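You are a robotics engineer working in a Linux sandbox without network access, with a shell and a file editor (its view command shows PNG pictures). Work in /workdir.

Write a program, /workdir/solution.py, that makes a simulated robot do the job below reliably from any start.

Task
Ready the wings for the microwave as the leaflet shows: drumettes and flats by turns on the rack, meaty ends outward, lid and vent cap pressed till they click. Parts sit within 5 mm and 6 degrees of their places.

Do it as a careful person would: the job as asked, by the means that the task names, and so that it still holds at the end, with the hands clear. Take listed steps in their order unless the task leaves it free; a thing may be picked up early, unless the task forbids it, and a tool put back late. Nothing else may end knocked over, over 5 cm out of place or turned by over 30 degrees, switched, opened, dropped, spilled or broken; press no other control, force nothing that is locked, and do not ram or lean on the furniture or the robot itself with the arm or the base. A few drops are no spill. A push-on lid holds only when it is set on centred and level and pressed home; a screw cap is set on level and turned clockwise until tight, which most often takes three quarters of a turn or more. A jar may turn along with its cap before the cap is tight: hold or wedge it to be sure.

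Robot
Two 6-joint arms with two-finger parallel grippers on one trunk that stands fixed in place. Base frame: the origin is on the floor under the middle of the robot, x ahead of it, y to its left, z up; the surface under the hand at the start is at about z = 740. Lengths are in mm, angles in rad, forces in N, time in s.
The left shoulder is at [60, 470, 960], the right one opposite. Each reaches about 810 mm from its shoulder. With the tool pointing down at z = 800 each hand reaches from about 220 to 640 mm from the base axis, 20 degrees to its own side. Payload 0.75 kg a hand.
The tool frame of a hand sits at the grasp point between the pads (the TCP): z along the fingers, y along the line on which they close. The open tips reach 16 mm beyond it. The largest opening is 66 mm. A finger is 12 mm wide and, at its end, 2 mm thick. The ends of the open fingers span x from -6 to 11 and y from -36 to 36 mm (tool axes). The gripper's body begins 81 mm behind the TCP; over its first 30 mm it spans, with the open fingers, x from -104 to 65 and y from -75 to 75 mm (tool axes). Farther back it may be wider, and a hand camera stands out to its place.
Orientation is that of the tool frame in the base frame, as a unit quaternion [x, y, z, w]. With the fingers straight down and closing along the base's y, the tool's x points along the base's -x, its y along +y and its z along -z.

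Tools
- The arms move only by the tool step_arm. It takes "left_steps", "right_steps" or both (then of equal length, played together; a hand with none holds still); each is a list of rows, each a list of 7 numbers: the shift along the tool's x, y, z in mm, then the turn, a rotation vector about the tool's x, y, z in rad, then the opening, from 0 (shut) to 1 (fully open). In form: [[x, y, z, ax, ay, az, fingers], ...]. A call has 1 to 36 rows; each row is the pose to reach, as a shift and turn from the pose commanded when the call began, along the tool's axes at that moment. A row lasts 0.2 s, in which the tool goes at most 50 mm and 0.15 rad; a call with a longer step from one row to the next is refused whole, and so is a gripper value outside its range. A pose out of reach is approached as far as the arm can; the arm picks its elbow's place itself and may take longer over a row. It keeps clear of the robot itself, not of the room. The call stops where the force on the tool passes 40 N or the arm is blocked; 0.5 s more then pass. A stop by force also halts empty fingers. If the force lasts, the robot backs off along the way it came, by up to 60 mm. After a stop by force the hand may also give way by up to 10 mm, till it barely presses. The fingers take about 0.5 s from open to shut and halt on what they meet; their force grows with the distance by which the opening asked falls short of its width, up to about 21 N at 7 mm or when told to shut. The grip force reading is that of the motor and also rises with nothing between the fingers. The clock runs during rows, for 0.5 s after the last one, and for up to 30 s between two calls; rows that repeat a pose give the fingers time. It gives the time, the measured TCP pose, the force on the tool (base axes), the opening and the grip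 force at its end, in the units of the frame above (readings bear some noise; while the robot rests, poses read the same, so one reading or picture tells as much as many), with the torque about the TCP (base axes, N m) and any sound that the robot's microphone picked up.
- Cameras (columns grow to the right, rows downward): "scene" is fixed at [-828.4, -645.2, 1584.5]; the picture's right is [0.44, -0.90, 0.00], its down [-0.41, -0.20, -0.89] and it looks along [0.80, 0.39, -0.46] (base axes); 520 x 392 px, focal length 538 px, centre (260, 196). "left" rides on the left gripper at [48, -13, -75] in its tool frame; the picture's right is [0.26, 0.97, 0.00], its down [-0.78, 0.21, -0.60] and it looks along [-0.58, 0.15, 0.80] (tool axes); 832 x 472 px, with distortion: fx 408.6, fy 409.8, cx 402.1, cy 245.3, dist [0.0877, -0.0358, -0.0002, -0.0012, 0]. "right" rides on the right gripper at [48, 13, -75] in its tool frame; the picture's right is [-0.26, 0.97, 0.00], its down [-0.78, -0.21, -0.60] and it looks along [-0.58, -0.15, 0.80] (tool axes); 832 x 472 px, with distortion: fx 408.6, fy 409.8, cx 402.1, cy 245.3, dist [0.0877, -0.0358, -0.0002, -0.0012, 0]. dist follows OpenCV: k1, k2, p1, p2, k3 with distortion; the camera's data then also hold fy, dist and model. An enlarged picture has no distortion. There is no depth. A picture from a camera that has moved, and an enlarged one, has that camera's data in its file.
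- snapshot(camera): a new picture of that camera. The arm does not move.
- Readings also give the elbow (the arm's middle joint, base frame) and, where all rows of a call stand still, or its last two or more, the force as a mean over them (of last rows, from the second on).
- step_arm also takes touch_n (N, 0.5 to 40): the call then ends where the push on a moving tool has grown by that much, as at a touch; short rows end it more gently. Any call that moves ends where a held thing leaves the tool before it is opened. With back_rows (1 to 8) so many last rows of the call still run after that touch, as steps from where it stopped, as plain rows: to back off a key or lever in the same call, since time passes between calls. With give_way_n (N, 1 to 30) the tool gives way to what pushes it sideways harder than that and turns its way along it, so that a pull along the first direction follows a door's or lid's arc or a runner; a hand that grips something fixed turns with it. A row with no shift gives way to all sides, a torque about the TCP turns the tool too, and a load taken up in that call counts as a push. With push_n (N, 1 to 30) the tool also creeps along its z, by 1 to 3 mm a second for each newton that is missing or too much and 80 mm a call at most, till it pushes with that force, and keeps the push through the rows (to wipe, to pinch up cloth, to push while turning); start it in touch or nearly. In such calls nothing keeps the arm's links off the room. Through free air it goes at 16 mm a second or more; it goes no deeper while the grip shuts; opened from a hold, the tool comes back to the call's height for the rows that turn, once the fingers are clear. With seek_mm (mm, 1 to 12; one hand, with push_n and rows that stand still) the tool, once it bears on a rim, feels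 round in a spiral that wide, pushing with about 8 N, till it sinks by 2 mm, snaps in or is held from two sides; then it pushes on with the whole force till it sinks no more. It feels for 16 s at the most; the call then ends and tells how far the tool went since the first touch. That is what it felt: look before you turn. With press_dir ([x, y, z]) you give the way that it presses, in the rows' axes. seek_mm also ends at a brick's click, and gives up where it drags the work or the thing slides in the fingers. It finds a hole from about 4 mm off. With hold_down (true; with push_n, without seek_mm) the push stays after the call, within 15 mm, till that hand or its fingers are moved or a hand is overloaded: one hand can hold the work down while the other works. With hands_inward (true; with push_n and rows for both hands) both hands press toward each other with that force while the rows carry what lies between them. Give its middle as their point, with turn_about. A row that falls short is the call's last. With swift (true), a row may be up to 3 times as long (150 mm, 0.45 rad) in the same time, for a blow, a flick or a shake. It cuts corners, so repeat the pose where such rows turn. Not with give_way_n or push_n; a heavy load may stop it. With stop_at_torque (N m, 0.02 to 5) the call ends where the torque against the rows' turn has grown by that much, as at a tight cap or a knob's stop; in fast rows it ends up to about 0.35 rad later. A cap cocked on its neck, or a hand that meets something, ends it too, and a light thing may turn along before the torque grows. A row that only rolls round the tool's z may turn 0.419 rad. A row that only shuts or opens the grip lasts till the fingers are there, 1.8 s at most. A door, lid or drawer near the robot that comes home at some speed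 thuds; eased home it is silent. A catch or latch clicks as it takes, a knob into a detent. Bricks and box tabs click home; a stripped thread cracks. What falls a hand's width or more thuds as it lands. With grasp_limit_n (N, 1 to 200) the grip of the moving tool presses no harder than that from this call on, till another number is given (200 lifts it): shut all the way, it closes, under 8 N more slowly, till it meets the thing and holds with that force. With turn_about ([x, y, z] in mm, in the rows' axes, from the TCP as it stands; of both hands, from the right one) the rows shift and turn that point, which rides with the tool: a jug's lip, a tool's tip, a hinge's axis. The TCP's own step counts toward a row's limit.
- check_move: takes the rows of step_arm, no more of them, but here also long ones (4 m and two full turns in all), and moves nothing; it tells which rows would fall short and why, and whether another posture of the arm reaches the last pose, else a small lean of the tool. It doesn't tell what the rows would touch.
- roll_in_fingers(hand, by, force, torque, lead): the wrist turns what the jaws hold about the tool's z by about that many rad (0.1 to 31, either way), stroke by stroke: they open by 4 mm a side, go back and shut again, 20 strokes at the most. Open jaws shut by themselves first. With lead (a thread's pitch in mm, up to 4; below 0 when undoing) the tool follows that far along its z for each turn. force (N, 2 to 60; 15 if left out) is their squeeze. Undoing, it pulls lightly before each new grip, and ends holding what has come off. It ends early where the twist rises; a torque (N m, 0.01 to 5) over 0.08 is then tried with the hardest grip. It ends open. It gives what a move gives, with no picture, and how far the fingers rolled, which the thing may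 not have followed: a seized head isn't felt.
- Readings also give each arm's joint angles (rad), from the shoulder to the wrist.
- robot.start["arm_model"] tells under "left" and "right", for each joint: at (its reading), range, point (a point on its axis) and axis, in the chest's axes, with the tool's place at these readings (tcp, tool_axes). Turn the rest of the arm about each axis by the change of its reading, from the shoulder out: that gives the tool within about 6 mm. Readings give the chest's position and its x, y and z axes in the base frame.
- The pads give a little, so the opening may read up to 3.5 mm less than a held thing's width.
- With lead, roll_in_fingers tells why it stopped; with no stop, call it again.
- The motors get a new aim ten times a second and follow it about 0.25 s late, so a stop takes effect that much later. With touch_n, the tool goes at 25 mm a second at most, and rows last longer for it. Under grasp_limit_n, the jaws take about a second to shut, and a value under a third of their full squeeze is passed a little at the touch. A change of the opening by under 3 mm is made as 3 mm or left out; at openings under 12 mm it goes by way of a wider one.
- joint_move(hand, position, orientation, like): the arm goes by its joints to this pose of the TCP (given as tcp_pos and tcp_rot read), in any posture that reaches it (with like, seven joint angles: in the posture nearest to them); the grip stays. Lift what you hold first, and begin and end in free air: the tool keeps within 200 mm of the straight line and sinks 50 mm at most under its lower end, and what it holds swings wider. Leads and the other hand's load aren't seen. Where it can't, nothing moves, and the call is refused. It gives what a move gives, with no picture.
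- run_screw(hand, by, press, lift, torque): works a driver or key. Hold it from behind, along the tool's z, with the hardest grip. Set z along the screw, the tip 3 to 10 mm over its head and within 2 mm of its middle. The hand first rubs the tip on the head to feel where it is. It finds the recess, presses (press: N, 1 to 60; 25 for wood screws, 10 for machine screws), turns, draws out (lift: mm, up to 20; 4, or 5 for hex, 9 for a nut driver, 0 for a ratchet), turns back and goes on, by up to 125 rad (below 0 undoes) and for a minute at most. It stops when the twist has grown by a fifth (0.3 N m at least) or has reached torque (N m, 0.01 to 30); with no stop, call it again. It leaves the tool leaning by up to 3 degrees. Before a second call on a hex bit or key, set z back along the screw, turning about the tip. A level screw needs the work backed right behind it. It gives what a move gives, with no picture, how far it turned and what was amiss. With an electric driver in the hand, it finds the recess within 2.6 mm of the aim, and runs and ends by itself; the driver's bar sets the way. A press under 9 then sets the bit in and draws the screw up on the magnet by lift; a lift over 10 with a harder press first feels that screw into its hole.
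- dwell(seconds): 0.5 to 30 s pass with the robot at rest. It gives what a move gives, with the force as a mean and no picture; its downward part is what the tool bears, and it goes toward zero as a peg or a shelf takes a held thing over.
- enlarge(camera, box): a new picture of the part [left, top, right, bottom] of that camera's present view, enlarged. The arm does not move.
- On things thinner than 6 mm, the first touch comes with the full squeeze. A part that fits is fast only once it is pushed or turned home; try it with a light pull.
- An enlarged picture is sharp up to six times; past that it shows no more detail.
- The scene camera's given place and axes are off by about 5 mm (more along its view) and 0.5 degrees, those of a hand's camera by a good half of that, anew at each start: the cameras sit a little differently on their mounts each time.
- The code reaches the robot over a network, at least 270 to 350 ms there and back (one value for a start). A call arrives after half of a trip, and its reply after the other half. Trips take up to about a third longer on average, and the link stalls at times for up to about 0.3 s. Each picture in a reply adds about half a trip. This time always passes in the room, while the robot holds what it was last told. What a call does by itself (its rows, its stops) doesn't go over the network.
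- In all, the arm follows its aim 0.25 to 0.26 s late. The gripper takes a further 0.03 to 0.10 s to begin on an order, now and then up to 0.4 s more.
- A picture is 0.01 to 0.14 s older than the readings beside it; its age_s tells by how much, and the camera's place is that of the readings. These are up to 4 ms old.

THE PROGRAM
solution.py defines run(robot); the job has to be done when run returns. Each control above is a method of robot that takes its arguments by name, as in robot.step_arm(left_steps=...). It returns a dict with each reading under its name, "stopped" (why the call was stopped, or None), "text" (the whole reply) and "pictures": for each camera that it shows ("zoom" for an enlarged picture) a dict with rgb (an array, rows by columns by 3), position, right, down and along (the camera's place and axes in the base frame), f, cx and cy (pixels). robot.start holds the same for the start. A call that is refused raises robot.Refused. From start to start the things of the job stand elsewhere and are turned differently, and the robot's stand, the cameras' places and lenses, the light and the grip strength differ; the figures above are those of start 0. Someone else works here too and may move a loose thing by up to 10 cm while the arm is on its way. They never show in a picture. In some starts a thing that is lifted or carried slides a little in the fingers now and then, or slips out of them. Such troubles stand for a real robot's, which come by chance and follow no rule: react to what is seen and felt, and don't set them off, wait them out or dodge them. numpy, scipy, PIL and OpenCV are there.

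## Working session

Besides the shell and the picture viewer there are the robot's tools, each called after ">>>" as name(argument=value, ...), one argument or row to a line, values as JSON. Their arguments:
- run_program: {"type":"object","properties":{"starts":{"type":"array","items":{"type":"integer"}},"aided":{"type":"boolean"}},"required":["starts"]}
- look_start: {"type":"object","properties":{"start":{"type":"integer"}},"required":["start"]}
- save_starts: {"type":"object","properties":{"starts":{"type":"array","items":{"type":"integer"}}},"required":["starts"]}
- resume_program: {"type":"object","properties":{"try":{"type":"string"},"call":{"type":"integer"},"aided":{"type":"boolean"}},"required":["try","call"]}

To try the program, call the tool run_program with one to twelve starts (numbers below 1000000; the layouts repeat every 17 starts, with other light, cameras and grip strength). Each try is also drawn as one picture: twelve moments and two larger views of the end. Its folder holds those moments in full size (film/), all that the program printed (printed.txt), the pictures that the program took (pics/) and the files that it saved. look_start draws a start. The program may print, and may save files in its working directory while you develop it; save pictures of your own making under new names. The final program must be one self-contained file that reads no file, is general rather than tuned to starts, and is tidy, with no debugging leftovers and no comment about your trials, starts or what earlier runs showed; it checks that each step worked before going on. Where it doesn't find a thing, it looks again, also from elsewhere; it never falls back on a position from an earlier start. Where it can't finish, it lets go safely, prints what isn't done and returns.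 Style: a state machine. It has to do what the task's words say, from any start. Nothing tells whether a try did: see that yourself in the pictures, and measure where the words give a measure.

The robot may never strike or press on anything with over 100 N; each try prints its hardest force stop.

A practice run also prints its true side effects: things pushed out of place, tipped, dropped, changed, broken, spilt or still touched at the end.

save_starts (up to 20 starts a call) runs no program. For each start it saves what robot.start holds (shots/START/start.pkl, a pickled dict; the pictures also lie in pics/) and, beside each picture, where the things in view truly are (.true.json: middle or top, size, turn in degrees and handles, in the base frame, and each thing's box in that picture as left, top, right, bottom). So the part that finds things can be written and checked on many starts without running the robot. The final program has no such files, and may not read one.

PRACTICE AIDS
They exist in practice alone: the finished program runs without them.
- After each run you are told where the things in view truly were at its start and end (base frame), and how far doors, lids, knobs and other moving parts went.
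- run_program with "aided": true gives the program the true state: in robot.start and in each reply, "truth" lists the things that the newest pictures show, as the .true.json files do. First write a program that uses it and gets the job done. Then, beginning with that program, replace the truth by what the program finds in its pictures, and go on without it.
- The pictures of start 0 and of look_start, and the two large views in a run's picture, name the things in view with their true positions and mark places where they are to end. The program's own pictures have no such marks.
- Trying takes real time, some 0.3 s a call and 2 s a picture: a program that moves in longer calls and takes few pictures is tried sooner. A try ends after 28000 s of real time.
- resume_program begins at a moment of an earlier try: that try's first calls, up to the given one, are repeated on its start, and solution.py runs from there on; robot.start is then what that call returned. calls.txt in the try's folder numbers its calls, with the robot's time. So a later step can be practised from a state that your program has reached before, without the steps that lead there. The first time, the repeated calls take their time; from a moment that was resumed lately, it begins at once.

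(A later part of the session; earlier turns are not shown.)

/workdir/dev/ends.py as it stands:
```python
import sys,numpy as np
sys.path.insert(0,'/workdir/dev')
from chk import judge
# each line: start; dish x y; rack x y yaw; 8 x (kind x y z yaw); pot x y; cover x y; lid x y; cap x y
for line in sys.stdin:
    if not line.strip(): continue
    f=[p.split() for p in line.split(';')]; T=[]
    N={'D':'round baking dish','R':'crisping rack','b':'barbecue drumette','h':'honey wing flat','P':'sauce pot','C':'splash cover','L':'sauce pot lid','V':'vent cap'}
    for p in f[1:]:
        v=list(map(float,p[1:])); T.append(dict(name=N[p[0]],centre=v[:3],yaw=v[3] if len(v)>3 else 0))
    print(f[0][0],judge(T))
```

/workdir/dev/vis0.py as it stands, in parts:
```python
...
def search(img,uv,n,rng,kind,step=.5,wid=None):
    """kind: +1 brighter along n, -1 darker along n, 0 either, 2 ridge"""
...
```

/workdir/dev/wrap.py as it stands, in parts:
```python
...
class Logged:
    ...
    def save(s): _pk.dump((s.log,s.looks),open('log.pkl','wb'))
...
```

>>> run_program(
  starts=[124,125,126,127,128,5003,77141,230517,404040,612345,850001,999983],
  aided=false,
)

```text
start 124: the program ran to its end; ended at 2407 s after 1068 calls; force stops 0; side effects: none; picture: runs/054_start124/film.png
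truly, at the start (base frame, mm): round baking dish middle [547.0, 30.0, 755.0], turned 74.0 degrees; crisping rack middle [708.0, 340.0, 752.0], turned -90.0 degrees; barbecue drumette middle [425.0, 435.0, 762.0], turned 4.0 degrees; honey wing flat middle [518.0, 371.0, 760.0], turned -3.0 degrees; barbecue drumette middle [424.0, 243.0, 762.0], turned 178.0 degrees; honey wing flat middle [518.0, 307.0, 760.0], turned 2.0 degrees; barbecue drumette middle [424.0, 371.0, 762.0], turned -177.0 degrees; honey wing flat middle [518.0, 435.0, 760.0], turned -5.0 degrees; barbecue drumette middle [425.0, 307.0, 762.0], turned 5.0 degrees; honey wing flat middle [519.0, 243.0, 760.0], turned 176.0 degrees; sauce pot middle [383.0, -174.0, 764.0], turned -66.0 degrees; splash cover middle [615.0, -303.0, 787.0], turned 108.0 degrees; sauce pot lid middle [380.0, -359.0, 751.0], turned -117.0 degrees; vent cap middle [364.0, -446.0, 748.0], turned 69.0 degrees; wing pan middle [471.0, 339.0, 747.0], turned -90.0 degrees
truly, at the end (base frame, mm): round baking dish middle [446.0, -56.0, 755.0], turned 69.0 degrees; crisping rack middle [447.0, -57.0, 757.0], turned -90.0 degrees; barbecue drumette middle [447.0, -129.0, 767.0], turned 90.0 degrees; barbecue drumette middle [446.0, 15.0, 767.0], turned -89.0 degrees; honey wing flat middle [497.0, -8.0, 765.0], turned -136.0 degrees; barbecue drumette middle [375.0, -58.0, 767.0], turned 1.0 degrees; honey wing flat middle [499.0, -108.0, 765.0], turned 135.0 degrees; barbecue drumette middle [519.0, -57.0, 767.0], turned -179.0 degrees; honey wing flat middle [395.0, -8.0, 765.0], turned -45.0 degrees; sauce pot middle [447.0, -57.0, 773.0], turned -66.0 degrees; splash cover middle [446.0, -58.0, 809.0], turned 107.0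 degrees; sauce pot lid middle [447.0, -57.0, 802.0], turned -27.0 degrees; vent cap middle [446.0, -58.0, 854.0], turned 69.0 degrees; wing pan middle [471.0, 339.0, 747.0], turned -90.0 degrees
The wings are ready for the microwave.

start 125: the program ran to its end; ended at 2177 s after 961 calls; force stops 0; side effects: none; picture: runs/054_start125/film.png
truly, at the start (base frame, mm): round baking dish middle [583.0, -77.0, 755.0], turned -75.0 degrees; crisping rack middle [688.0, 242.0, 752.0], turned -73.0 degrees; barbecue drumette middle [375.0, 356.0, 762.0], turned 1.0 degrees; honey wing flat middle [465.0, 288.0, 760.0], turned -6.0 degrees; barbecue drumette middle [365.0, 165.0, 762.0], turned 175.0 degrees; honey wing flat middle [462.0, 224.0, 760.0], turned -1.0 degrees; barbecue drumette middle [370.0, 292.0, 762.0], turned -180.0 degrees; honey wing flat middle [467.0, 352.0, 760.0], turned -8.0 degrees; barbecue drumette middle [369.0, 228.0, 762.0], turned 2.0 degrees; honey wing flat middle [460.0, 160.0, 760.0], turned 173.0 degrees; sauce pot middle [332.0, -544.0, 764.0], turned -23.0 degrees; splash cover middle [582.0, -423.0, 787.0], turned 177.0 degrees; sauce pot lid middle [372.0, -129.0, 751.0], turned 31.0 degrees; vent cap middle [361.0, -443.0, 748.0], turned -80.0 degrees; wing pan middle [417.0, 258.0, 747.0], turned -93.0 degrees
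truly, at the end (base frame, mm): round baking dish middle [424.0, -37.0, 755.0], turned -78.0 degrees; crisping rack middle [424.0, -37.0, 757.0], turned -76.0 degrees; barbecue drumette middle [441.0, -108.0, 767.0], turned 104.0 degrees; honey wing flat middle [387.0, -99.0, 765.0], turned 59.0 degrees; barbecue drumette middle [408.0, 33.0, 767.0], turned -77.0 degrees; honey wing flat middle [364.0, 0.0, 765.0], turned -31.0 degrees; barbecue drumette middle [357.0, -54.0, 767.0], turned 15.0 degrees; honey wing flat middle [484.0, -75.0, 765.0], turned 149.0 degrees; barbecue drumette middle [492.0, -20.0, 767.0], turned -165.0 degrees; honey wing flat middle [462.0, 24.0, 765.0], turned -121.0 degrees; sauce pot middle [424.0, -37.0, 773.0], turned 130.0 degrees; splash cover middle [426.0, -38.0, 809.0], turned 177.0 degrees; sauce pot lid middle [424.0, -37.0, 802.0], turned 28.0 degrees; vent cap middle [426.0, -38.0, 854.0], turned -81.0 degrees; wing pan middle [417.0, 258.0, 747.0], turned -93.0 degrees
The wings are ready for the microwave.

start 126: the program ran to its end; ended at 1684 s after 728 calls; force stops 0; side effects: none; picture: runs/054_start126/film.png
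truly, at the start (base frame, mm): round baking dish middle [406.0, -82.0, 755.0], turned 89.0 degrees; crisping rack middle [676.0, 185.0, 752.0], turned -81.0 degrees; barbecue drumette middle [298.0, 330.0, 762.0], turned 7.0 degrees; honey wing flat middle [394.0, 272.0, 760.0], turned 0.0 degrees; barbecue drumette middle [307.0, 139.0, 762.0], turned -179.0 degrees; honey wing flat middle [397.0, 208.0, 760.0], turned 5.0 degrees; barbecue drumette middle [300.0, 267.0, 762.0], turned -174.0 degrees; honey wing flat middle [390.0, 336.0, 760.0], turned -2.0 degrees; barbecue drumette middle [305.0, 202.0, 762.0], turned 8.0 degrees; honey wing flat middle [402.0, 144.0, 760.0], turned 179.0 degrees; sauce pot middle [283.0, -341.0, 764.0], turned -84.0 degrees; splash cover middle [569.0, -363.0, 787.0], turned -91.0 degrees; sauce pot lid middle [369.0, -341.0, 751.0], turned 59.0 degrees; vent cap middle [380.0, -440.0, 748.0], turned 57.0 degrees; wing pan middle [349.0, 237.0, 747.0], turned -87.0 degrees
truly, at the end (base frame, mm): round baking dish middle [368.0, -39.0, 755.0], turned 88.0 degrees; crisping rack middle [367.0, -40.0, 757.0], turned -80.0 degrees; barbecue drumette middle [354.0, 31.0, 767.0], turned -80.0 degrees; honey wing flat middle [425.0, -80.0, 765.0], turned 145.0 degrees; barbecue drumette middle [295.0, -51.0, 767.0], turned 8.0 degrees; honey wing flat middle [408.0, 20.0, 765.0], turned -126.0 degrees; barbecue drumette middle [377.0, -112.0, 767.0], turned 100.0 degrees; honey wing flat middle [309.0, 2.0, 765.0], turned -36.0 degrees; barbecue drumette middle [437.0, -27.0, 767.0], turned -170.0 degrees; honey wing flat middle [326.0, -95.0, 765.0], turned 56.0 degrees; sauce pot middle [367.0, -40.0, 773.0], turned 72.0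 degrees; splash cover middle [369.0, -38.0, 809.0], turned -91.0 degrees; sauce pot lid middle [367.0, -40.0, 802.0], turned 58.0 degrees; vent cap middle [369.0, -38.0, 854.0], turned 58.0 degrees; wing pan middle [349.0, 237.0, 747.0], turned -87.0 degrees
flats on the rack: the flat is no longer where it was
The wings are ready for the microwave.

start 127: the program ran to its end; ended at 2053 s after 932 calls; force stops 0; side effects: none; picture: runs/054_start127/film.png
truly, at the start (base frame, mm): round baking dish middle [592.0, -115.0, 755.0], turned -164.0 degrees; crisping rack middle [734.0, 224.0, 752.0], turned 176.0 degrees; barbecue drumette middle [436.0, 349.0, 762.0], turned 5.0 degrees; honey wing flat middle [530.0, 287.0, 760.0], turned -2.0 degrees; barbecue drumette middle [438.0, 158.0, 762.0], turned 179.0 degrees; honey wing flat middle [531.0, 223.0, 760.0], turned 3.0 degrees; barbecue drumette middle [436.0, 286.0, 762.0], turned -176.0 degrees; honey wing flat middle [529.0, 351.0, 760.0], turned -4.0 degrees; barbecue drumette middle [438.0, 221.0, 762.0], turned 6.0 degrees; honey wing flat middle [533.0, 159.0, 760.0], turned 177.0 degrees; sauce pot middle [384.0, -173.0, 764.0], turned 144.0 degrees; splash cover middle [655.0, -467.0, 787.0], turned 11.0 degrees; sauce pot lid middle [433.0, -375.0, 751.0], turned 41.0 degrees; vent cap middle [410.0, -553.0, 748.0], turned -108.0 degrees; wing pan middle [484.0, 254.0, 747.0], turned -89.0 degrees
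truly, at the end (base frame, mm): round baking dish middle [456.0, -43.0, 755.0], turned -167.0 degrees; crisping rack middle [457.0, -43.0, 757.0], turned 175.0 degrees; barbecue drumette middle [450.0, -114.0, 767.0], turned 86.0 degrees; honey wing flat middle [402.0, -90.0, 765.0], turned 40.0 degrees; barbecue drumette middle [464.0, 30.0, 767.0], turned -97.0 degrees; honey wing flat middle [512.0, 2.0, 765.0], turned -140.0 degrees; barbecue drumette middle [385.0, -35.0, 767.0], turned -5.0 degrees; honey wing flat middle [503.0, -99.0, 765.0], turned 129.0 degrees; barbecue drumette middle [529.0, -49.0, 767.0], turned 174.0 degrees; honey wing flat middle [412.0, 13.0, 765.0], turned -50.0 degrees; sauce pot middle [457.0, -43.0, 773.0], turned 148.0 degrees; splash cover middle [456.0, -45.0, 809.0], turned 8.0 degrees; sauce pot lid middle [457.0, -43.0, 802.0], turned 96.0 degrees; vent cap middle [456.0, -45.0, 854.0], turned -18.0 degrees; wing pan middle [484.0, 254.0, 747.0], turned -89.0 degrees
sauce pot in the hub: the right arm stopped: stopped in row 11 (right hand): the held thing left the tool; the commanded pose is now the measured one
The wings are ready for the microwave.

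start 128: the program ran to its end; ended at 1428 s after 650 calls; force stops 0; side effects: none; picture: runs/054_start128/film.png
truly, at the start (base frame, mm): round baking dish middle [440.0, 10.0, 755.0], turned -86.0 degrees; crisping rack middle [667.0, 307.0, 752.0], turned -76.0 degrees; barbecue drumette middle [309.0, 432.0, 762.0], turned 9.0 degrees; honey wing flat middle [407.0, 376.0, 760.0], turned 2.0 degrees; barbecue drumette middle [324.0, 241.0, 762.0], turned -177.0 degrees; honey wing flat middle [412.0, 312.0, 760.0], turned 7.0 degrees; barbecue drumette middle [313.0, 368.0, 762.0], turned -172.0 degrees; honey wing flat middle [402.0, 440.0, 760.0], turned 0.0 degrees; barbecue drumette middle [320.0, 304.0, 762.0], turned 10.0 degrees; honey wing flat middle [418.0, 248.0, 760.0], turned -179.0 degrees; sauce pot middle [303.0, -173.0, 764.0], turned 60.0 degrees; splash cover middle [555.0, -360.0, 787.0], turned 91.0 degrees; sauce pot lid middle [374.0, -291.0, 751.0], turned 169.0 degrees; vent cap middle [350.0, -439.0, 748.0], turned -100.0 degrees; wing pan middle [363.0, 340.0, 747.0], turned -85.0 degrees
truly, at the end (base frame, mm): round baking dish middle [378.0, 6.0, 755.0], turned -87.0 degrees; crisping rack middle [378.0, 5.0, 757.0], turned -77.0 degrees; barbecue drumette middle [396.0, -66.0, 767.0], turned 103.0 degrees; honey wing flat middle [418.0, 65.0, 765.0], turned -122.0 degrees; barbecue drumette middle [448.0, 20.0, 767.0], turned -166.0 degrees; honey wing flat middle [318.0, 42.0, 765.0], turned -32.0 degrees; barbecue drumette middle [363.0, 73.0, 767.0], turned -77.0 degrees; honey wing flat middle [341.0, -57.0, 765.0], turned 58.0 degrees; barbecue drumette middle [309.0, -13.0, 767.0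], turned 14.0 degrees; honey wing flat middle [438.0, -32.0, 765.0], turned 148.0 degrees; sauce pot middle [378.0, 4.0, 773.0], turned 60.0 degrees; splash cover middle [377.0, 4.0, 809.0], turned 91.0 degrees; sauce pot lid middle [378.0, 4.0, 802.0], turned 170.0 degrees; wing pan middle [363.0, 340.0, 747.0], turned -85.0 degrees
The wings are ready for the microwave.

start 5003: the program ran to its end; ended at 2135 s after 958 calls; force stops 0; side effects: none; picture: runs/054_start5003/film.png
truly, at the start (base frame, mm): round baking dish middle [547.0, 30.0, 755.0], turned 74.0 degrees; crisping rack middle [708.0, 340.0, 752.0], turned -90.0 degrees; barbecue drumette middle [425.0, 435.0, 762.0], turned 4.0 degrees; honey wing flat middle [518.0, 371.0, 760.0], turned -3.0 degrees; barbecue drumette middle [424.0, 243.0, 762.0], turned 178.0 degrees; honey wing flat middle [518.0, 307.0, 760.0], turned 2.0 degrees; barbecue drumette middle [423.0, 371.0, 762.0], turned -177.0 degrees; honey wing flat middle [517.0, 435.0, 760.0], turned -5.0 degrees; barbecue drumette middle [425.0, 307.0, 762.0], turned 5.0 degrees; honey wing flat middle [519.0, 243.0, 760.0], turned 176.0 degrees; sauce pot middle [383.0, -174.0, 764.0], turned -66.0 degrees; splash cover middle [615.0, -302.0, 787.0], turned 108.0 degrees; sauce pot lid middle [380.0, -359.0, 751.0], turned -117.0 degrees; vent cap middle [364.0, -446.0, 748.0], turned 69.0 degrees; wing pan middle [471.0, 339.0, 747.0], turned -90.0 degrees
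truly, at the end (base frame, mm): round baking dish middle [456.0, -23.0, 755.0], turned 73.0 degrees; crisping rack middle [457.0, -23.0, 757.0], turned -89.0 degrees; barbecue drumette middle [459.0, -95.0, 767.0], turned 91.0 degrees; honey wing flat middle [408.0, -75.0, 765.0], turned 46.0 degrees; barbecue drumette middle [454.0, 50.0, 767.0], turned -87.0 degrees; honey wing flat middle [504.0, 31.0, 765.0], turned -132.0 degrees; barbecue drumette middle [386.0, -25.0, 767.0], turned 2.0 degrees; honey wing flat middle [509.0, -73.0, 765.0], turned 136.0 degrees; barbecue drumette middle [529.0, -22.0, 767.0], turned -179.0 degrees; honey wing flat middle [404.0, 25.0, 765.0], turned -42.0 degrees; sauce pot middle [457.0, -23.0, 773.0], turned -66.0 degrees; splash cover middle [456.0, -25.0, 809.0], turned 108.0 degrees; sauce pot lid middle [457.0, -23.0, 802.0], turned -39.0 degrees; vent cap middle [456.0, -25.0, 854.0], turned -168.0 degrees; wing pan middle [471.0, 339.0, 747.0], turned -90.0 degrees
The wings are ready for the microwave.

start 77141: the program ran to its end; ended at 2315 s after 1042 calls; force stops 0; side effects: none; picture: runs/054_start77141/film.png
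truly, at the start (base frame, mm): round baking dish middle [554.0, -233.0, 755.0], turned 99.0 degrees; crisping rack middle [675.0, 158.0, 752.0], turned -94.0 degrees; barbecue drumette middle [344.0, 255.0, 762.0], turned 7.0 degrees; honey wing flat middle [440.0, 196.0, 760.0], turned 0.0 degrees; barbecue drumette middle [352.0, 64.0, 762.0], turned -179.0 degrees; honey wing flat middle [443.0, 132.0, 760.0], turned 5.0 degrees; barbecue drumette middle [346.0, 192.0, 762.0], turned -174.0 degrees; honey wing flat middle [437.0, 260.0, 760.0], turned -2.0 degrees; barbecue drumette middle [350.0, 127.0, 762.0], turned 8.0 degrees; honey wing flat middle [447.0, 68.0, 760.0], turned 179.0 degrees; sauce pot middle [360.0, -260.0, 764.0], turned -39.0 degrees; splash cover middle [551.0, -572.0, 787.0], turned -97.0 degrees; sauce pot lid middle [354.0, -448.0, 751.0], turned 69.0 degrees; vent cap middle [339.0, -542.0, 748.0], turned 136.0 degrees; wing pan middle [395.0, 162.0, 747.0], turned -87.0 degrees
truly, at the end (base frame, mm): round baking dish middle [413.0, -108.0, 755.0], turned 99.0 degrees; crisping rack middle [413.0, -108.0, 757.0], turned -124.0 degrees; barbecue drumette middle [451.0, -48.0, 767.0], turned -123.0 degrees; honey wing flat middle [483.0, -94.0, 765.0], turned -168.0 degrees; barbecue drumette middle [471.0, -147.0, 767.0], turned 146.0 degrees; honey wing flat middle [400.0, -39.0, 765.0], turned -78.0 degrees; barbecue drumette middle [354.0, -70.0, 767.0], turned -32.0 degrees; honey wing flat middle [429.0, -178.0, 765.0], turned 99.0 degrees; barbecue drumette middle [372.0, -166.0, 767.0], turned 58.0 degrees; honey wing flat middle [342.0, -122.0, 765.0], turned 10.0 degrees; sauce pot middle [413.0, -109.0, 773.0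], turned -41.0 degrees; splash cover middle [414.0, -106.0, 809.0], turned -98.0 degrees; sauce pot lid middle [413.0, -109.0, 802.0], turned 67.0 degrees; vent cap middle [414.0, -106.0, 854.0], turned 136.0 degrees; wing pan middle [395.0, 162.0, 747.0], turned -87.0 degrees
sauce pot in the hub: the right arm stopped: stopped in row 3 (right hand): the held thing left the tool; the commanded pose is now the measured one
flats on the rack: the left arm stopped: stopped in row 5 (left hand): the held thing left the tool; the commanded pose is now the measured one
The wings are ready for the microwave.

start 230517: the program ran to its end; ended at 2219 s after 995 calls; force stops 0; side effects: none; picture: runs/054_start230517/film.png
truly, at the start (base frame, mm): round baking dish middle [525.0, -128.0, 755.0], turned -73.0 degrees; crisping rack middle [694.0, 222.0, 752.0], turned -71.0 degrees; barbecue drumette middle [365.0, 303.0, 762.0], turned 8.0 degrees; honey wing flat middle [462.0, 245.0, 760.0], turned 1.0 degrees; barbecue drumette middle [377.0, 111.0, 762.0], turned -178.0 degrees; honey wing flat middle [466.0, 181.0, 760.0], turned 6.0 degrees; barbecue drumette middle [368.0, 239.0, 762.0], turned -173.0 degrees; honey wing flat middle [458.0, 309.0, 760.0], turned -1.0 degrees; barbecue drumette middle [374.0, 175.0, 762.0], turned 9.0 degrees; honey wing flat middle [471.0, 117.0, 760.0], turned 180.0 degrees; sauce pot middle [319.0, -87.0, 764.0], turned 138.0 degrees; splash cover middle [593.0, -450.0, 787.0], turned 175.0 degrees; sauce pot lid middle [347.0, -419.0, 751.0], turned -34.0 degrees; vent cap middle [405.0, -591.0, 748.0], turned 165.0 degrees; wing pan middle [418.0, 210.0, 747.0], turned -86.0 degrees
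truly, at the end (base frame, mm): round baking dish middle [424.0, -66.0, 755.0], turned -73.0 degrees; crisping rack middle [423.0, -67.0, 757.0], turned -117.0 degrees; barbecue drumette middle [390.0, -132.0, 767.0], turned 63.0 degrees; honey wing flat middle [490.0, -44.0, 765.0], turned -162.0 degrees; barbecue drumette middle [359.0, -33.0, 767.0], turned -26.0 degrees; honey wing flat middle [355.0, -89.0, 765.0], turned 18.0 degrees; barbecue drumette middle [456.0, -3.0, 767.0], turned -118.0 degrees; honey wing flat middle [446.0, -136.0, 765.0], turned 108.0 degrees; barbecue drumette middle [488.0, -98.0, 767.0], turned 153.0 degrees; honey wing flat middle [400.0, 2.0, 765.0], turned -72.0 degrees; splash cover middle [426.0, -66.0, 809.0], turned 174.0 degrees; sauce pot lid middle [423.0, -67.0, 802.0], turned 65.0 degrees; vent cap middle [426.0, -66.0, 854.0], turned 165.0 degrees; wing pan middle [418.0, 210.0, 747.0], turned -86.0 degrees
flats on the rack: the fingers missed the flat
The wings are ready for the microwave.

start 404040: the program ran to its end; ended at 2019 s after 884 calls; force stops 0; side effects: none; picture: runs/054_start404040/film.png
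truly, at the start (base frame, mm): round baking dish middle [499.0, -101.0, 755.0], turned 89.0 degrees; crisping rack middle [647.0, 197.0, 752.0], turned -84.0 degrees; barbecue drumette middle [329.0, 309.0, 762.0], turned 0.0 degrees; honey wing flat middle [417.0, 240.0, 760.0], turned -7.0 degrees; barbecue drumette middle [315.0, 118.0, 762.0], turned 174.0 degrees; honey wing flat middle [413.0, 176.0, 760.0], turned -2.0 degrees; barbecue drumette middle [323.0, 246.0, 762.0], turned 179.0 degrees; honey wing flat middle [421.0, 303.0, 760.0], turned -9.0 degrees; barbecue drumette middle [320.0, 182.0, 762.0], turned 1.0 degrees; honey wing flat middle [410.0, 111.0, 760.0], turned 172.0 degrees; sauce pot middle [397.0, -297.0, 764.0], turned -137.0 degrees; splash cover middle [551.0, -533.0, 787.0], turned -106.0 degrees; sauce pot lid middle [317.0, -384.0, 751.0], turned 16.0 degrees; vent cap middle [308.0, -544.0, 748.0], turned 123.0 degrees; wing pan middle [369.0, 211.0, 747.0], turned -94.0 degrees
truly, at the end (base frame, mm): round baking dish middle [363.0, -62.0, 755.0], turned 88.0 degrees; crisping rack middle [362.0, -63.0, 757.0], turned -84.0 degrees; barbecue drumette middle [369.0, -135.0, 767.0], turned 97.0 degrees; honey wing flat middle [316.0, -119.0, 765.0], turned 51.0 degrees; barbecue drumette middle [355.0, 9.0, 767.0], turned -83.0 degrees; honey wing flat middle [409.0, -7.0, 765.0], turned -128.0 degrees; barbecue drumette middle [292.0, -70.0, 767.0], turned 6.0 degrees; honey wing flat middle [418.0, -108.0, 765.0], turned 143.0 degrees; barbecue drumette middle [434.0, -56.0, 767.0], turned -173.0 degrees; honey wing flat middle [306.0, -17.0, 765.0], turned -38.0 degrees; sauce pot middle [363.0, -64.0, 773.0], turned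 -138.0 degrees; splash cover middle [363.0, -62.0, 809.0], turned -105.0 degrees; sauce pot lid middle [363.0, -64.0, 802.0], turned 9.0 degrees; vent cap middle [363.0, -62.0, 854.0], turned -24.0 degrees; wing pan middle [369.0, 211.0, 747.0], turned -94.0 degrees
drumettes on the rack: the left arm stopped: stopped in row 5 (left hand): the held thing left the tool; the commanded pose is now the measured one
flats on the rack: the flat is no longer where it was
flats on the rack: the left arm stopped: stopped in row 5 (left hand): the held thing left the tool; the commanded pose is now the measured one
The wings are ready for the microwave.

start 612345: the program ran to its end; ended at 2025 s after 894 calls; force stops 0; side effects: none; picture: runs/054_start612345/film.png
truly, at the start (base frame, mm): round baking dish middle [547.0, 30.0, 755.0], turned 74.0 degrees; crisping rack middle [708.0, 340.0, 752.0], turned -90.0 degrees; barbecue drumette middle [425.0, 435.0, 762.0], turned 4.0 degrees; honey wing flat middle [518.0, 371.0, 760.0], turned -3.0 degrees; barbecue drumette middle [424.0, 243.0, 762.0], turned 178.0 degrees; honey wing flat middle [518.0, 307.0, 760.0], turned 2.0 degrees; barbecue drumette middle [424.0, 371.0, 762.0], turned -177.0 degrees; honey wing flat middle [518.0, 435.0, 760.0], turned -5.0 degrees; barbecue drumette middle [425.0, 307.0, 762.0], turned 5.0 degrees; honey wing flat middle [519.0, 243.0, 760.0], turned 176.0 degrees; sauce pot middle [383.0, -174.0, 764.0], turned -66.0 degrees; splash cover middle [615.0, -303.0, 787.0], turned 108.0 degrees; sauce pot lid middle [380.0, -359.0, 751.0], turned -117.0 degrees; vent cap middle [364.0, -446.0, 748.0], turned 69.0 degrees; wing pan middle [471.0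, 339.0, 747.0], turned -90.0 degrees
truly, at the end (base frame, mm): round baking dish middle [457.0, -24.0, 755.0], turned 73.0 degrees; crisping rack middle [455.0, -23.0, 757.0], turned -88.0 degrees; barbecue drumette middle [457.0, -94.0, 767.0], turned 92.0 degrees; honey wing flat middle [407.0, -74.0, 765.0], turned 47.0 degrees; barbecue drumette middle [452.0, 47.0, 767.0], turned -88.0 degrees; honey wing flat middle [503.0, 29.0, 765.0], turned -131.0 degrees; barbecue drumette middle [386.0, -27.0, 767.0], turned 3.0 degrees; honey wing flat middle [505.0, -71.0, 765.0], turned 136.0 degrees; barbecue drumette middle [524.0, -21.0, 767.0], turned -179.0 degrees; honey wing flat middle [401.0, 25.0, 765.0], turned -41.0 degrees; sauce pot middle [456.0, -23.0, 773.0], turned -63.0 degrees; splash cover middle [456.0, -23.0, 809.0], turned 107.0 degrees; sauce pot lid middle [456.0, -23.0, 802.0], turned -50.0 degrees; vent cap middle [456.0, -23.0, 854.0], turned -168.0 degrees; wing pan middle [471.0, 339.0, 747.0], turned -90.0 degrees
The wings are ready for the microwave.

start 850001: the program ran to its end; ended at 1700 s after 755 calls; force stops 0; side effects: none; picture: runs/054_start850001/film.png
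truly, at the start (base frame, mm): round baking dish middle [499.0, -101.0, 755.0], turned 89.0 degrees; crisping rack middle [647.0, 197.0, 752.0], turned -84.0 degrees; barbecue drumette middle [329.0, 309.0, 762.0], turned 0.0 degrees; honey wing flat middle [417.0, 240.0, 760.0], turned -7.0 degrees; barbecue drumette middle [315.0, 118.0, 762.0], turned 174.0 degrees; honey wing flat middle [413.0, 176.0, 760.0], turned -2.0 degrees; barbecue drumette middle [323.0, 246.0, 762.0], turned 179.0 degrees; honey wing flat middle [421.0, 303.0, 760.0], turned -9.0 degrees; barbecue drumette middle [320.0, 182.0, 762.0], turned 1.0 degrees; honey wing flat middle [410.0, 111.0, 760.0], turned 172.0 degrees; sauce pot middle [397.0, -297.0, 764.0], turned -137.0 degrees; splash cover middle [551.0, -533.0, 787.0], turned -106.0 degrees; sauce pot lid middle [317.0, -384.0, 751.0], turned 16.0 degrees; vent cap middle [308.0, -544.0, 748.0], turned 123.0 degrees; wing pan middle [369.0, 211.0, 747.0], turned -94.0 degrees
truly, at the end (base frame, mm): round baking dish middle [364.0, -62.0, 755.0], turned 89.0 degrees; crisping rack middle [363.0, -63.0, 757.0], turned -84.0 degrees; barbecue drumette middle [432.0, -56.0, 767.0], turned -174.0 degrees; honey wing flat middle [318.0, -117.0, 765.0], turned 51.0 degrees; barbecue drumette middle [355.0, 7.0, 767.0], turned -83.0 degrees; honey wing flat middle [307.0, -18.0, 765.0], turned -38.0 degrees; barbecue drumette middle [373.0, -133.0, 767.0], turned 97.0 degrees; honey wing flat middle [419.0, -107.0, 765.0], turned 142.0 degrees; barbecue drumette middle [291.0, -71.0, 767.0], turned 8.0 degrees; honey wing flat middle [407.0, -5.0, 765.0], turned -128.0 degrees; sauce pot middle [363.0, -64.0, 773.0], turned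 -137.0 degrees; splash cover middle [365.0, -62.0, 809.0], turned -106.0 degrees; sauce pot lid middle [363.0, -64.0, 802.0], turned 24.0 degrees; vent cap middle [365.0, -62.0, 854.0], turned -24.0 degrees; wing pan middle [369.0, 211.0, 747.0], turned -94.0 degrees
The wings are ready for the microwave.

start 999983: the program ran to its end; ended at 1600 s after 728 calls; force stops 0; side effects: none; picture: runs/054_start999983/film.png
truly, at the start (base frame, mm): round baking dish middle [440.0, 10.0, 755.0], turned -86.0 degrees; crisping rack middle [667.0, 307.0, 752.0], turned -76.0 degrees; barbecue drumette middle [309.0, 432.0, 762.0], turned 9.0 degrees; honey wing flat middle [407.0, 376.0, 760.0], turned 2.0 degrees; barbecue drumette middle [324.0, 241.0, 762.0], turned -177.0 degrees; honey wing flat middle [412.0, 312.0, 760.0], turned 7.0 degrees; barbecue drumette middle [313.0, 368.0, 762.0], turned -172.0 degrees; honey wing flat middle [402.0, 440.0, 760.0], turned 0.0 degrees; barbecue drumette middle [320.0, 304.0, 762.0], turned 10.0 degrees; honey wing flat middle [418.0, 248.0, 760.0], turned -179.0 degrees; sauce pot middle [303.0, -173.0, 764.0], turned 60.0 degrees; splash cover middle [555.0, -360.0, 787.0], turned 91.0 degrees; sauce pot lid middle [374.0, -291.0, 751.0], turned 169.0 degrees; vent cap middle [350.0, -439.0, 748.0], turned -100.0 degrees; wing pan middle [363.0, 340.0, 747.0], turned -85.0 degrees
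truly, at the end (base frame, mm): round baking dish middle [377.0, 61.0, 755.0], turned -89.0 degrees; crisping rack middle [377.0, 61.0, 757.0], turned -76.0 degrees; barbecue drumette middle [308.0, 45.0, 767.0], turned 13.0 degrees; honey wing flat middle [416.0, 122.0, 765.0], turned -121.0 degrees; barbecue drumette middle [360.0, 129.0, 767.0], turned -76.0 degrees; honey wing flat middle [318.0, 99.0, 765.0], turned -32.0 degrees; barbecue drumette middle [395.0, -8.0, 767.0], turned 103.0 degrees; honey wing flat middle [338.0, -1.0, 765.0], turned 59.0 degrees; barbecue drumette middle [448.0, 77.0, 767.0], turned -165.0 degrees; honey wing flat middle [438.0, 24.0, 765.0], turned 149.0 degrees; sauce pot middle [376.0, 61.0, 773.0], turned 60.0 degrees; splash cover middle [377.0, 62.0, 809.0], turned 136.0 degrees; sauce pot lid middle [376.0, 61.0, 802.0], turned -110.0 degrees; vent cap middle [377.0, 62.0, 854.0], turned 45.0 degrees; wing pan middle [363.0, 340.0, 747.0], turned -85.0 degrees
The wings are ready for the microwave.
```

```bash
cd /workdir && cat > /tmp/e54.txt <<'E'
124;D 446 -56 755;R 447 -57 757 -90;b 447 -129 767 90;b 446 15 767 -89;h 497 -8 765 -136;b 375 -58 767 1;h 499 -108 765 135;b 519 -57 767 -179;h 395 -8 765 -45;P 447 -57 773;C 446 -58 809;L 447 -57 802;V 446 -58 854
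125;D 424 -37 755;R 424 -37 757 -76;b 441 -108 767 104;h 387 -99 765 59;b 408 33 767 -77;h 364 0 765 -31;b 357 -54 767 15;h 484 -75 765 149;b 492 -20 767 -165;h 462 24 765 -121;P 424 -37 773;C 426 -38 809;L 424 -37 802;V 426 -38 854
126;D 368 -39 755;R 367 -40 757 -80;b 354 31 767 -80;h 425 -80 765 145;b 295 -51 767 8;h 408 20 765 -126;b 377 -112 767 100;h 309 2 765 -36;b 437 -27 767 -170;h 326 -95 765 56;P 367 -40 773;C 369 -38 809;L 367 -40 802;V 369 -38 854
127;D 456 -43 755;R 457 -43 757 175;b 450 -114 767 86;h 402 -90 765 40;b 464 30 767 -97;h 512 2 765 -140;b 385 -35 767 -5;h 503 -99 765 129;b 529 -49 767 174;h 412 13 765 -50;P 457 -43 773;C 456 -45 809;L 457 -43 802;V 456 -45 854
128;D 378 6 755;R 378 5 757 -77;b 396 -66 767 103;h 418 65 765 -122;b 448 20 767 -166;h 318 42 765 -32;b 363 73 767 -77;h 341 -57 765 58;b 309 -13 767 14;h 438 -32 765 148;P 378 4 773;C 377 4 809;L 378 4 802
5003;D 456 -23 755;R 457 -23 757 -89;b 459 -95 767 91;h 408 -75 765 46;b 454 50 767 -87;h 504 31 765 -132;b 386 -25 767 2;h 509 -73 765 136;b 529 -22 767 -179;h 404 25 765 -42;P 457 -23 773;C 456 -25 809;L 457 -23 802;V 456 -25 854
77141;D 413 -108 755;R 413 -108 757 -124;b 451 -48 767 -123;h 483 -94 765 -168;b 471 -147 767 146;h 400 -39 765 -78;b 354 -70 767 -32;h 429 -178 765 99;b 372 -166 767 58;h 342 -122 765 10;P 413 -109 773;C 414 -106 809;L 413 -109 802;V 414 -106 854
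230517;D 424 -66 755;R 423 -67 757 -117;b 390 -132 767 63;h 490 -44 765 -162;b 359 -33 767 -26;h 355 -89 765 18;b 456 -3 767 -118;h 446 -136 765 108;b 488 -98 767 153;h 400 2 765 -72;C 426 -66 809;L 423 -67 802;V 426 -66 854
404040;D 363 -62 755;R 362 -63 757 -84;b 369 -135 767 97;h 316 -119 765 51;b 355 9 767 -83;h 409 -7 765 -128;b 292 -70 767 6;h 418 -108 765 143;b 434 -56 767 -173;h 306 -17 765 -38;P 363 -64 773;C 363 -62 809;L 363 -64 802;V 363 -62 854
612345;D 457 -24 755;R 455 -23 757 -88;b 457 -94 767 92;h 407 -74 765 47;b 452 47 767 -88;h 503 29 765 -131;b 386 -27 767 3;h 505 -71 765 136;b 524 -21 767 -179;h 401 25 765 -41;P 456 -23 773;C 456 -23 809;L 456 -23 802;V 456 -23 854
850001;D 364 -62 755;R 363 -63 757 -84;b 432 -56 767 -174;h 318 -117 765 51;b 355 7 767 -83;h 307 -18 765 -38;b 373 -133 767 97;h 419 -107 765 142;b 291 -71 767 8;h 407 -5 765 -128;P 363 -64 773;C 365 -62 809;L 363 -64 802;V 365 -62 854
999983;D 377 61 755;R 377 61 757 -76;b 308 45 767 13;h 416 122 765 -121;b 360 129 767 -76;h 318 99 765 -32;b 395 -8 767 103;h 338 -1 765 59;b 448 77 767 -165;h 438 24 765 149;P 376 61 773;C 377 62 809;L 376 61 802;V 377 62 854
E
python3 dev/ends.py < /tmp/e54.txt
python3 - <<'E'
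from PIL import Image, ImageDraw
import glob,re
key=lambda f:int(re.search(r'/(\d+)_',f.split('pics')[1]).group(1))
W=Image.new('RGB',(832*2,472*2))
for i,s in enumerate((124,128,230517)):
    f=sorted(glob.glob(f'/workdir/runs/054_start{s}/pics/*_right.png'),key=key)[-1]
    m=Image.open(f).convert('RGB'); ImageDraw.Draw(m).text((3,3),f'{s} '+f.split('/')[-1],fill=(255,255,0)); W.paste(m,((i%2)*832,(i//2)*472))
fs=sorted(glob.glob('/workdir/runs/054_start230517/pics/*.png'),key=key)
f=fs[-18]; m=Image.open(f).convert('RGB'); ImageDraw.Draw(m).text((3,3),'230517 '+f.split('/')[-1],fill=(255,255,0)); W.paste(m,(832,472))
W.save('/tmp/caps2.png')
E
cmp solution.py runs/054_start124/solution.py && cmp solution.py runs/053_start112/solution.py && echo same; cp solution.py dev/solution_054.py
```

```text
124 rack 1.4/z757 pot 0.0/z773 lid 0.0/z802 cover 2.0/z809 cap 0.0/z854 | bhbhbhb 0123456 off 1.0 2.0 1.0 1.2 1.4 2.2 1.4 yaw 0 0 1 -1 1 0 1 z 765,767
125 rack 0.0/z757 pot 0.0/z773 lid 0.0/z802 cover 2.2/z809 cap 0.0/z854 | bhbhbhbh 01234567 off 2.1 1.7 0.9 1.4 1.6 1.0 1.9 1.2 yaw 0 0 1 0 -1 0 1 0 z 765,767
126 rack 1.4/z757 pot 0.0/z773 lid 0.0/z802 cover 1.4/z809 cap 0.0/z854 | bhbhbhbh 01234567 off 3.1 0.7 0.7 1.9 1.3 1.3 2.5 3.2 yaw 0 0 0 -1 0 -1 -2 1 z 765,767
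127 rack 1.0/z757 pot 0.0/z773 lid 0.0/z802 cover 2.0/z809 cap 0.0/z854 | bhbhbhbh 01234567 off 2.2 1.5 0.9 1.7 1.3 0.9 2.4 1.7 yaw 0 0 1 -1 -1 0 -2 0 z 765,767
128 rack 1.0/z757 pot 1.0/z773 lid 0.0/z802 cover 2.2/z809 cap - | bhbhbhbh 01234567 off 2.7 0.7 1.3 2.4 1.5 0.7 2.0 1.9 yaw 0 0 1 0 0 0 1 0 z 765,767
5003 rack 1.0/z757 pot 0.0/z773 lid 0.0/z802 cover 2.0/z809 cap 0.0/z854 | bhbhbhbh 01234567 off 1.3 1.1 1.0 3.7 2.7 2.3 0.8 1.0 yaw 0 0 0 2 2 2 1 0 z 765,767
77141 rack 0.0/z757 pot 1.0/z773 lid 0.0/z802 cover 2.2/z809 cap 0.0/z854 | bhbhbhbh 01234567 off 1.6 2.5 1.1 0.5 2.0 0.9 1.7 1.4 yaw 2 -2 0 1 1 1 2 -1 z 765,767
230517 rack 1.4/z757 pot - lid - cover 2.0/z809 cap 0.0/z854 | bhbhbhbh 01234567 off 1.9 1.8 2.1 1.2 1.1 1.8 1.9 0.5 yaw 0 0 0 0 -1 0 1 0 z 765,767
404040 rack 1.4/z757 pot 1.4/z773 lid 0.0/z802 cover 0.0/z809 cap 0.0/z854 | bhbhbhbh 01234567 off 1.5 0.9 1.5 2.5 1.5 1.6 0.7 1.6 yaw 1 2 1 1 1 1 0 0 z 765,767
612345 rack 2.2/z757 pot 1.0/z773 lid 0.0/z802 cover 1.4/z809 cap 0.0/z854 | bhbhbhbh 01234567 off 0.5 2.0 2.0 0.4 1.1 2.1 2.5 1.0 yaw 0 -1 -1 2 0 2 1 0 z 765,767
850001 rack 1.4/z757 pot 1.0/z773 lid 0.0/z802 cover 1.0/z809 cap 0.0/z854 | bhbhbhbh 01234567 off 2.6 1.1 1.7 2.9 0.8 0.9 1.5 1.2 yaw 1 1 0 1 1 1 2 0 z 765,767
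999983 rack 0.0/z757 pot 1.0/z773 lid 0.0/z802 cover 1.0/z809 cap 0.0/z854 | bhbhbhbh 01234567 off 0.8 0.5 2.4 2.4 0.9 2.3 1.2 2.7 yaw -1 0 1 0 0 -1 -1 0 z 765,767
same
```

View /tmp/caps2.png

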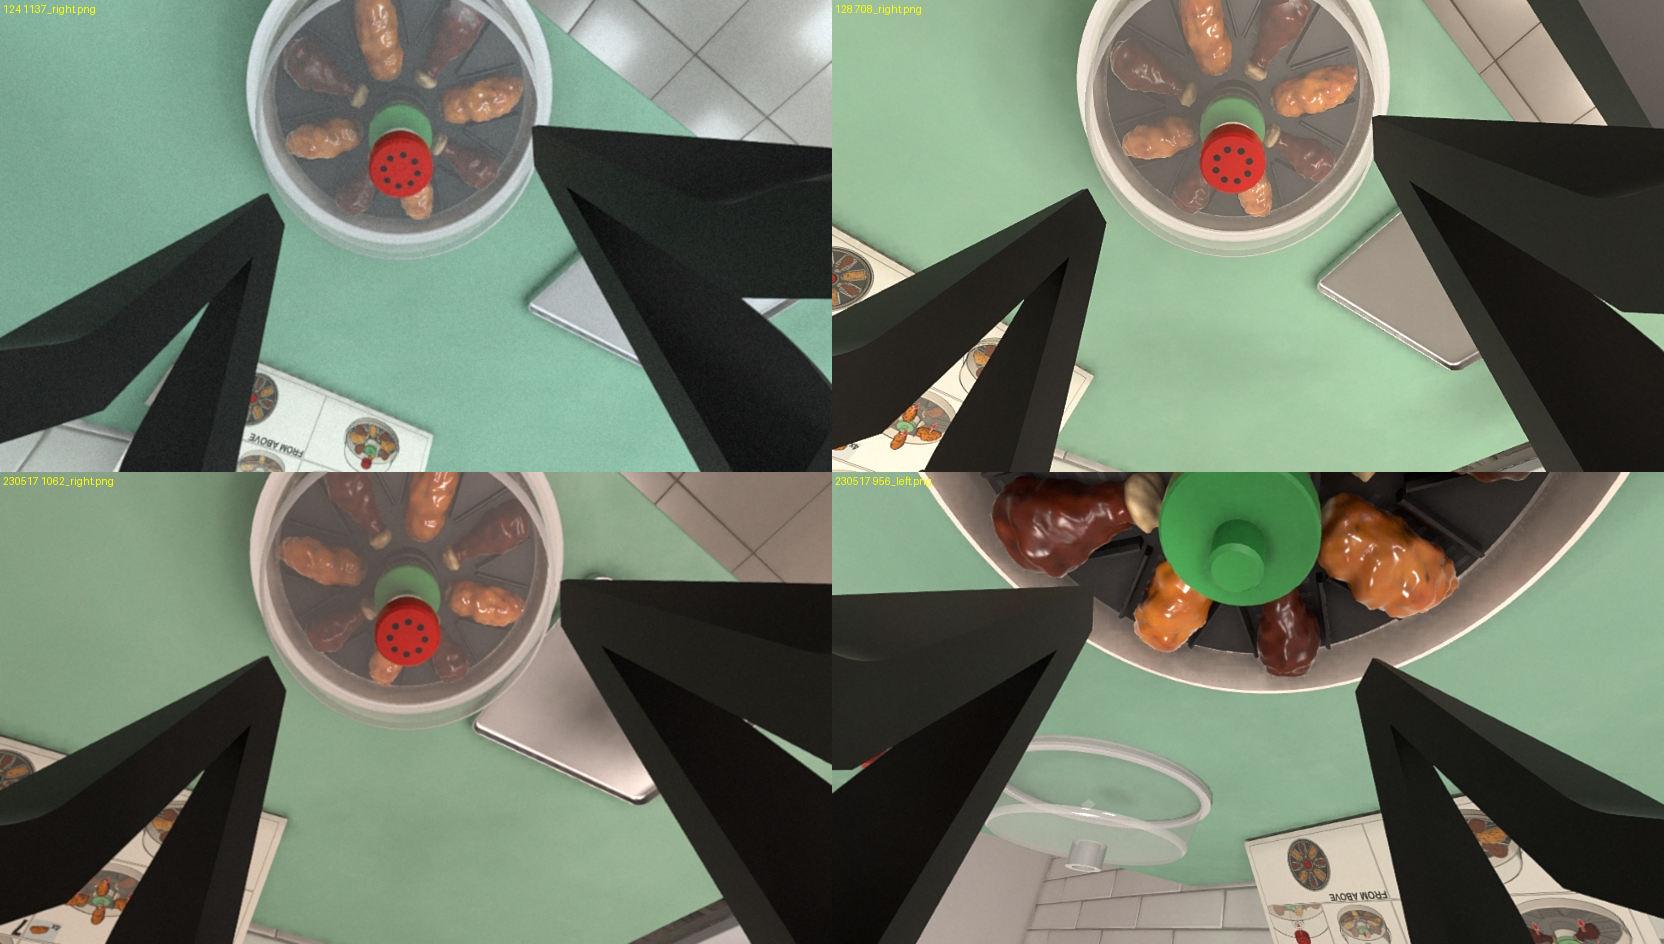

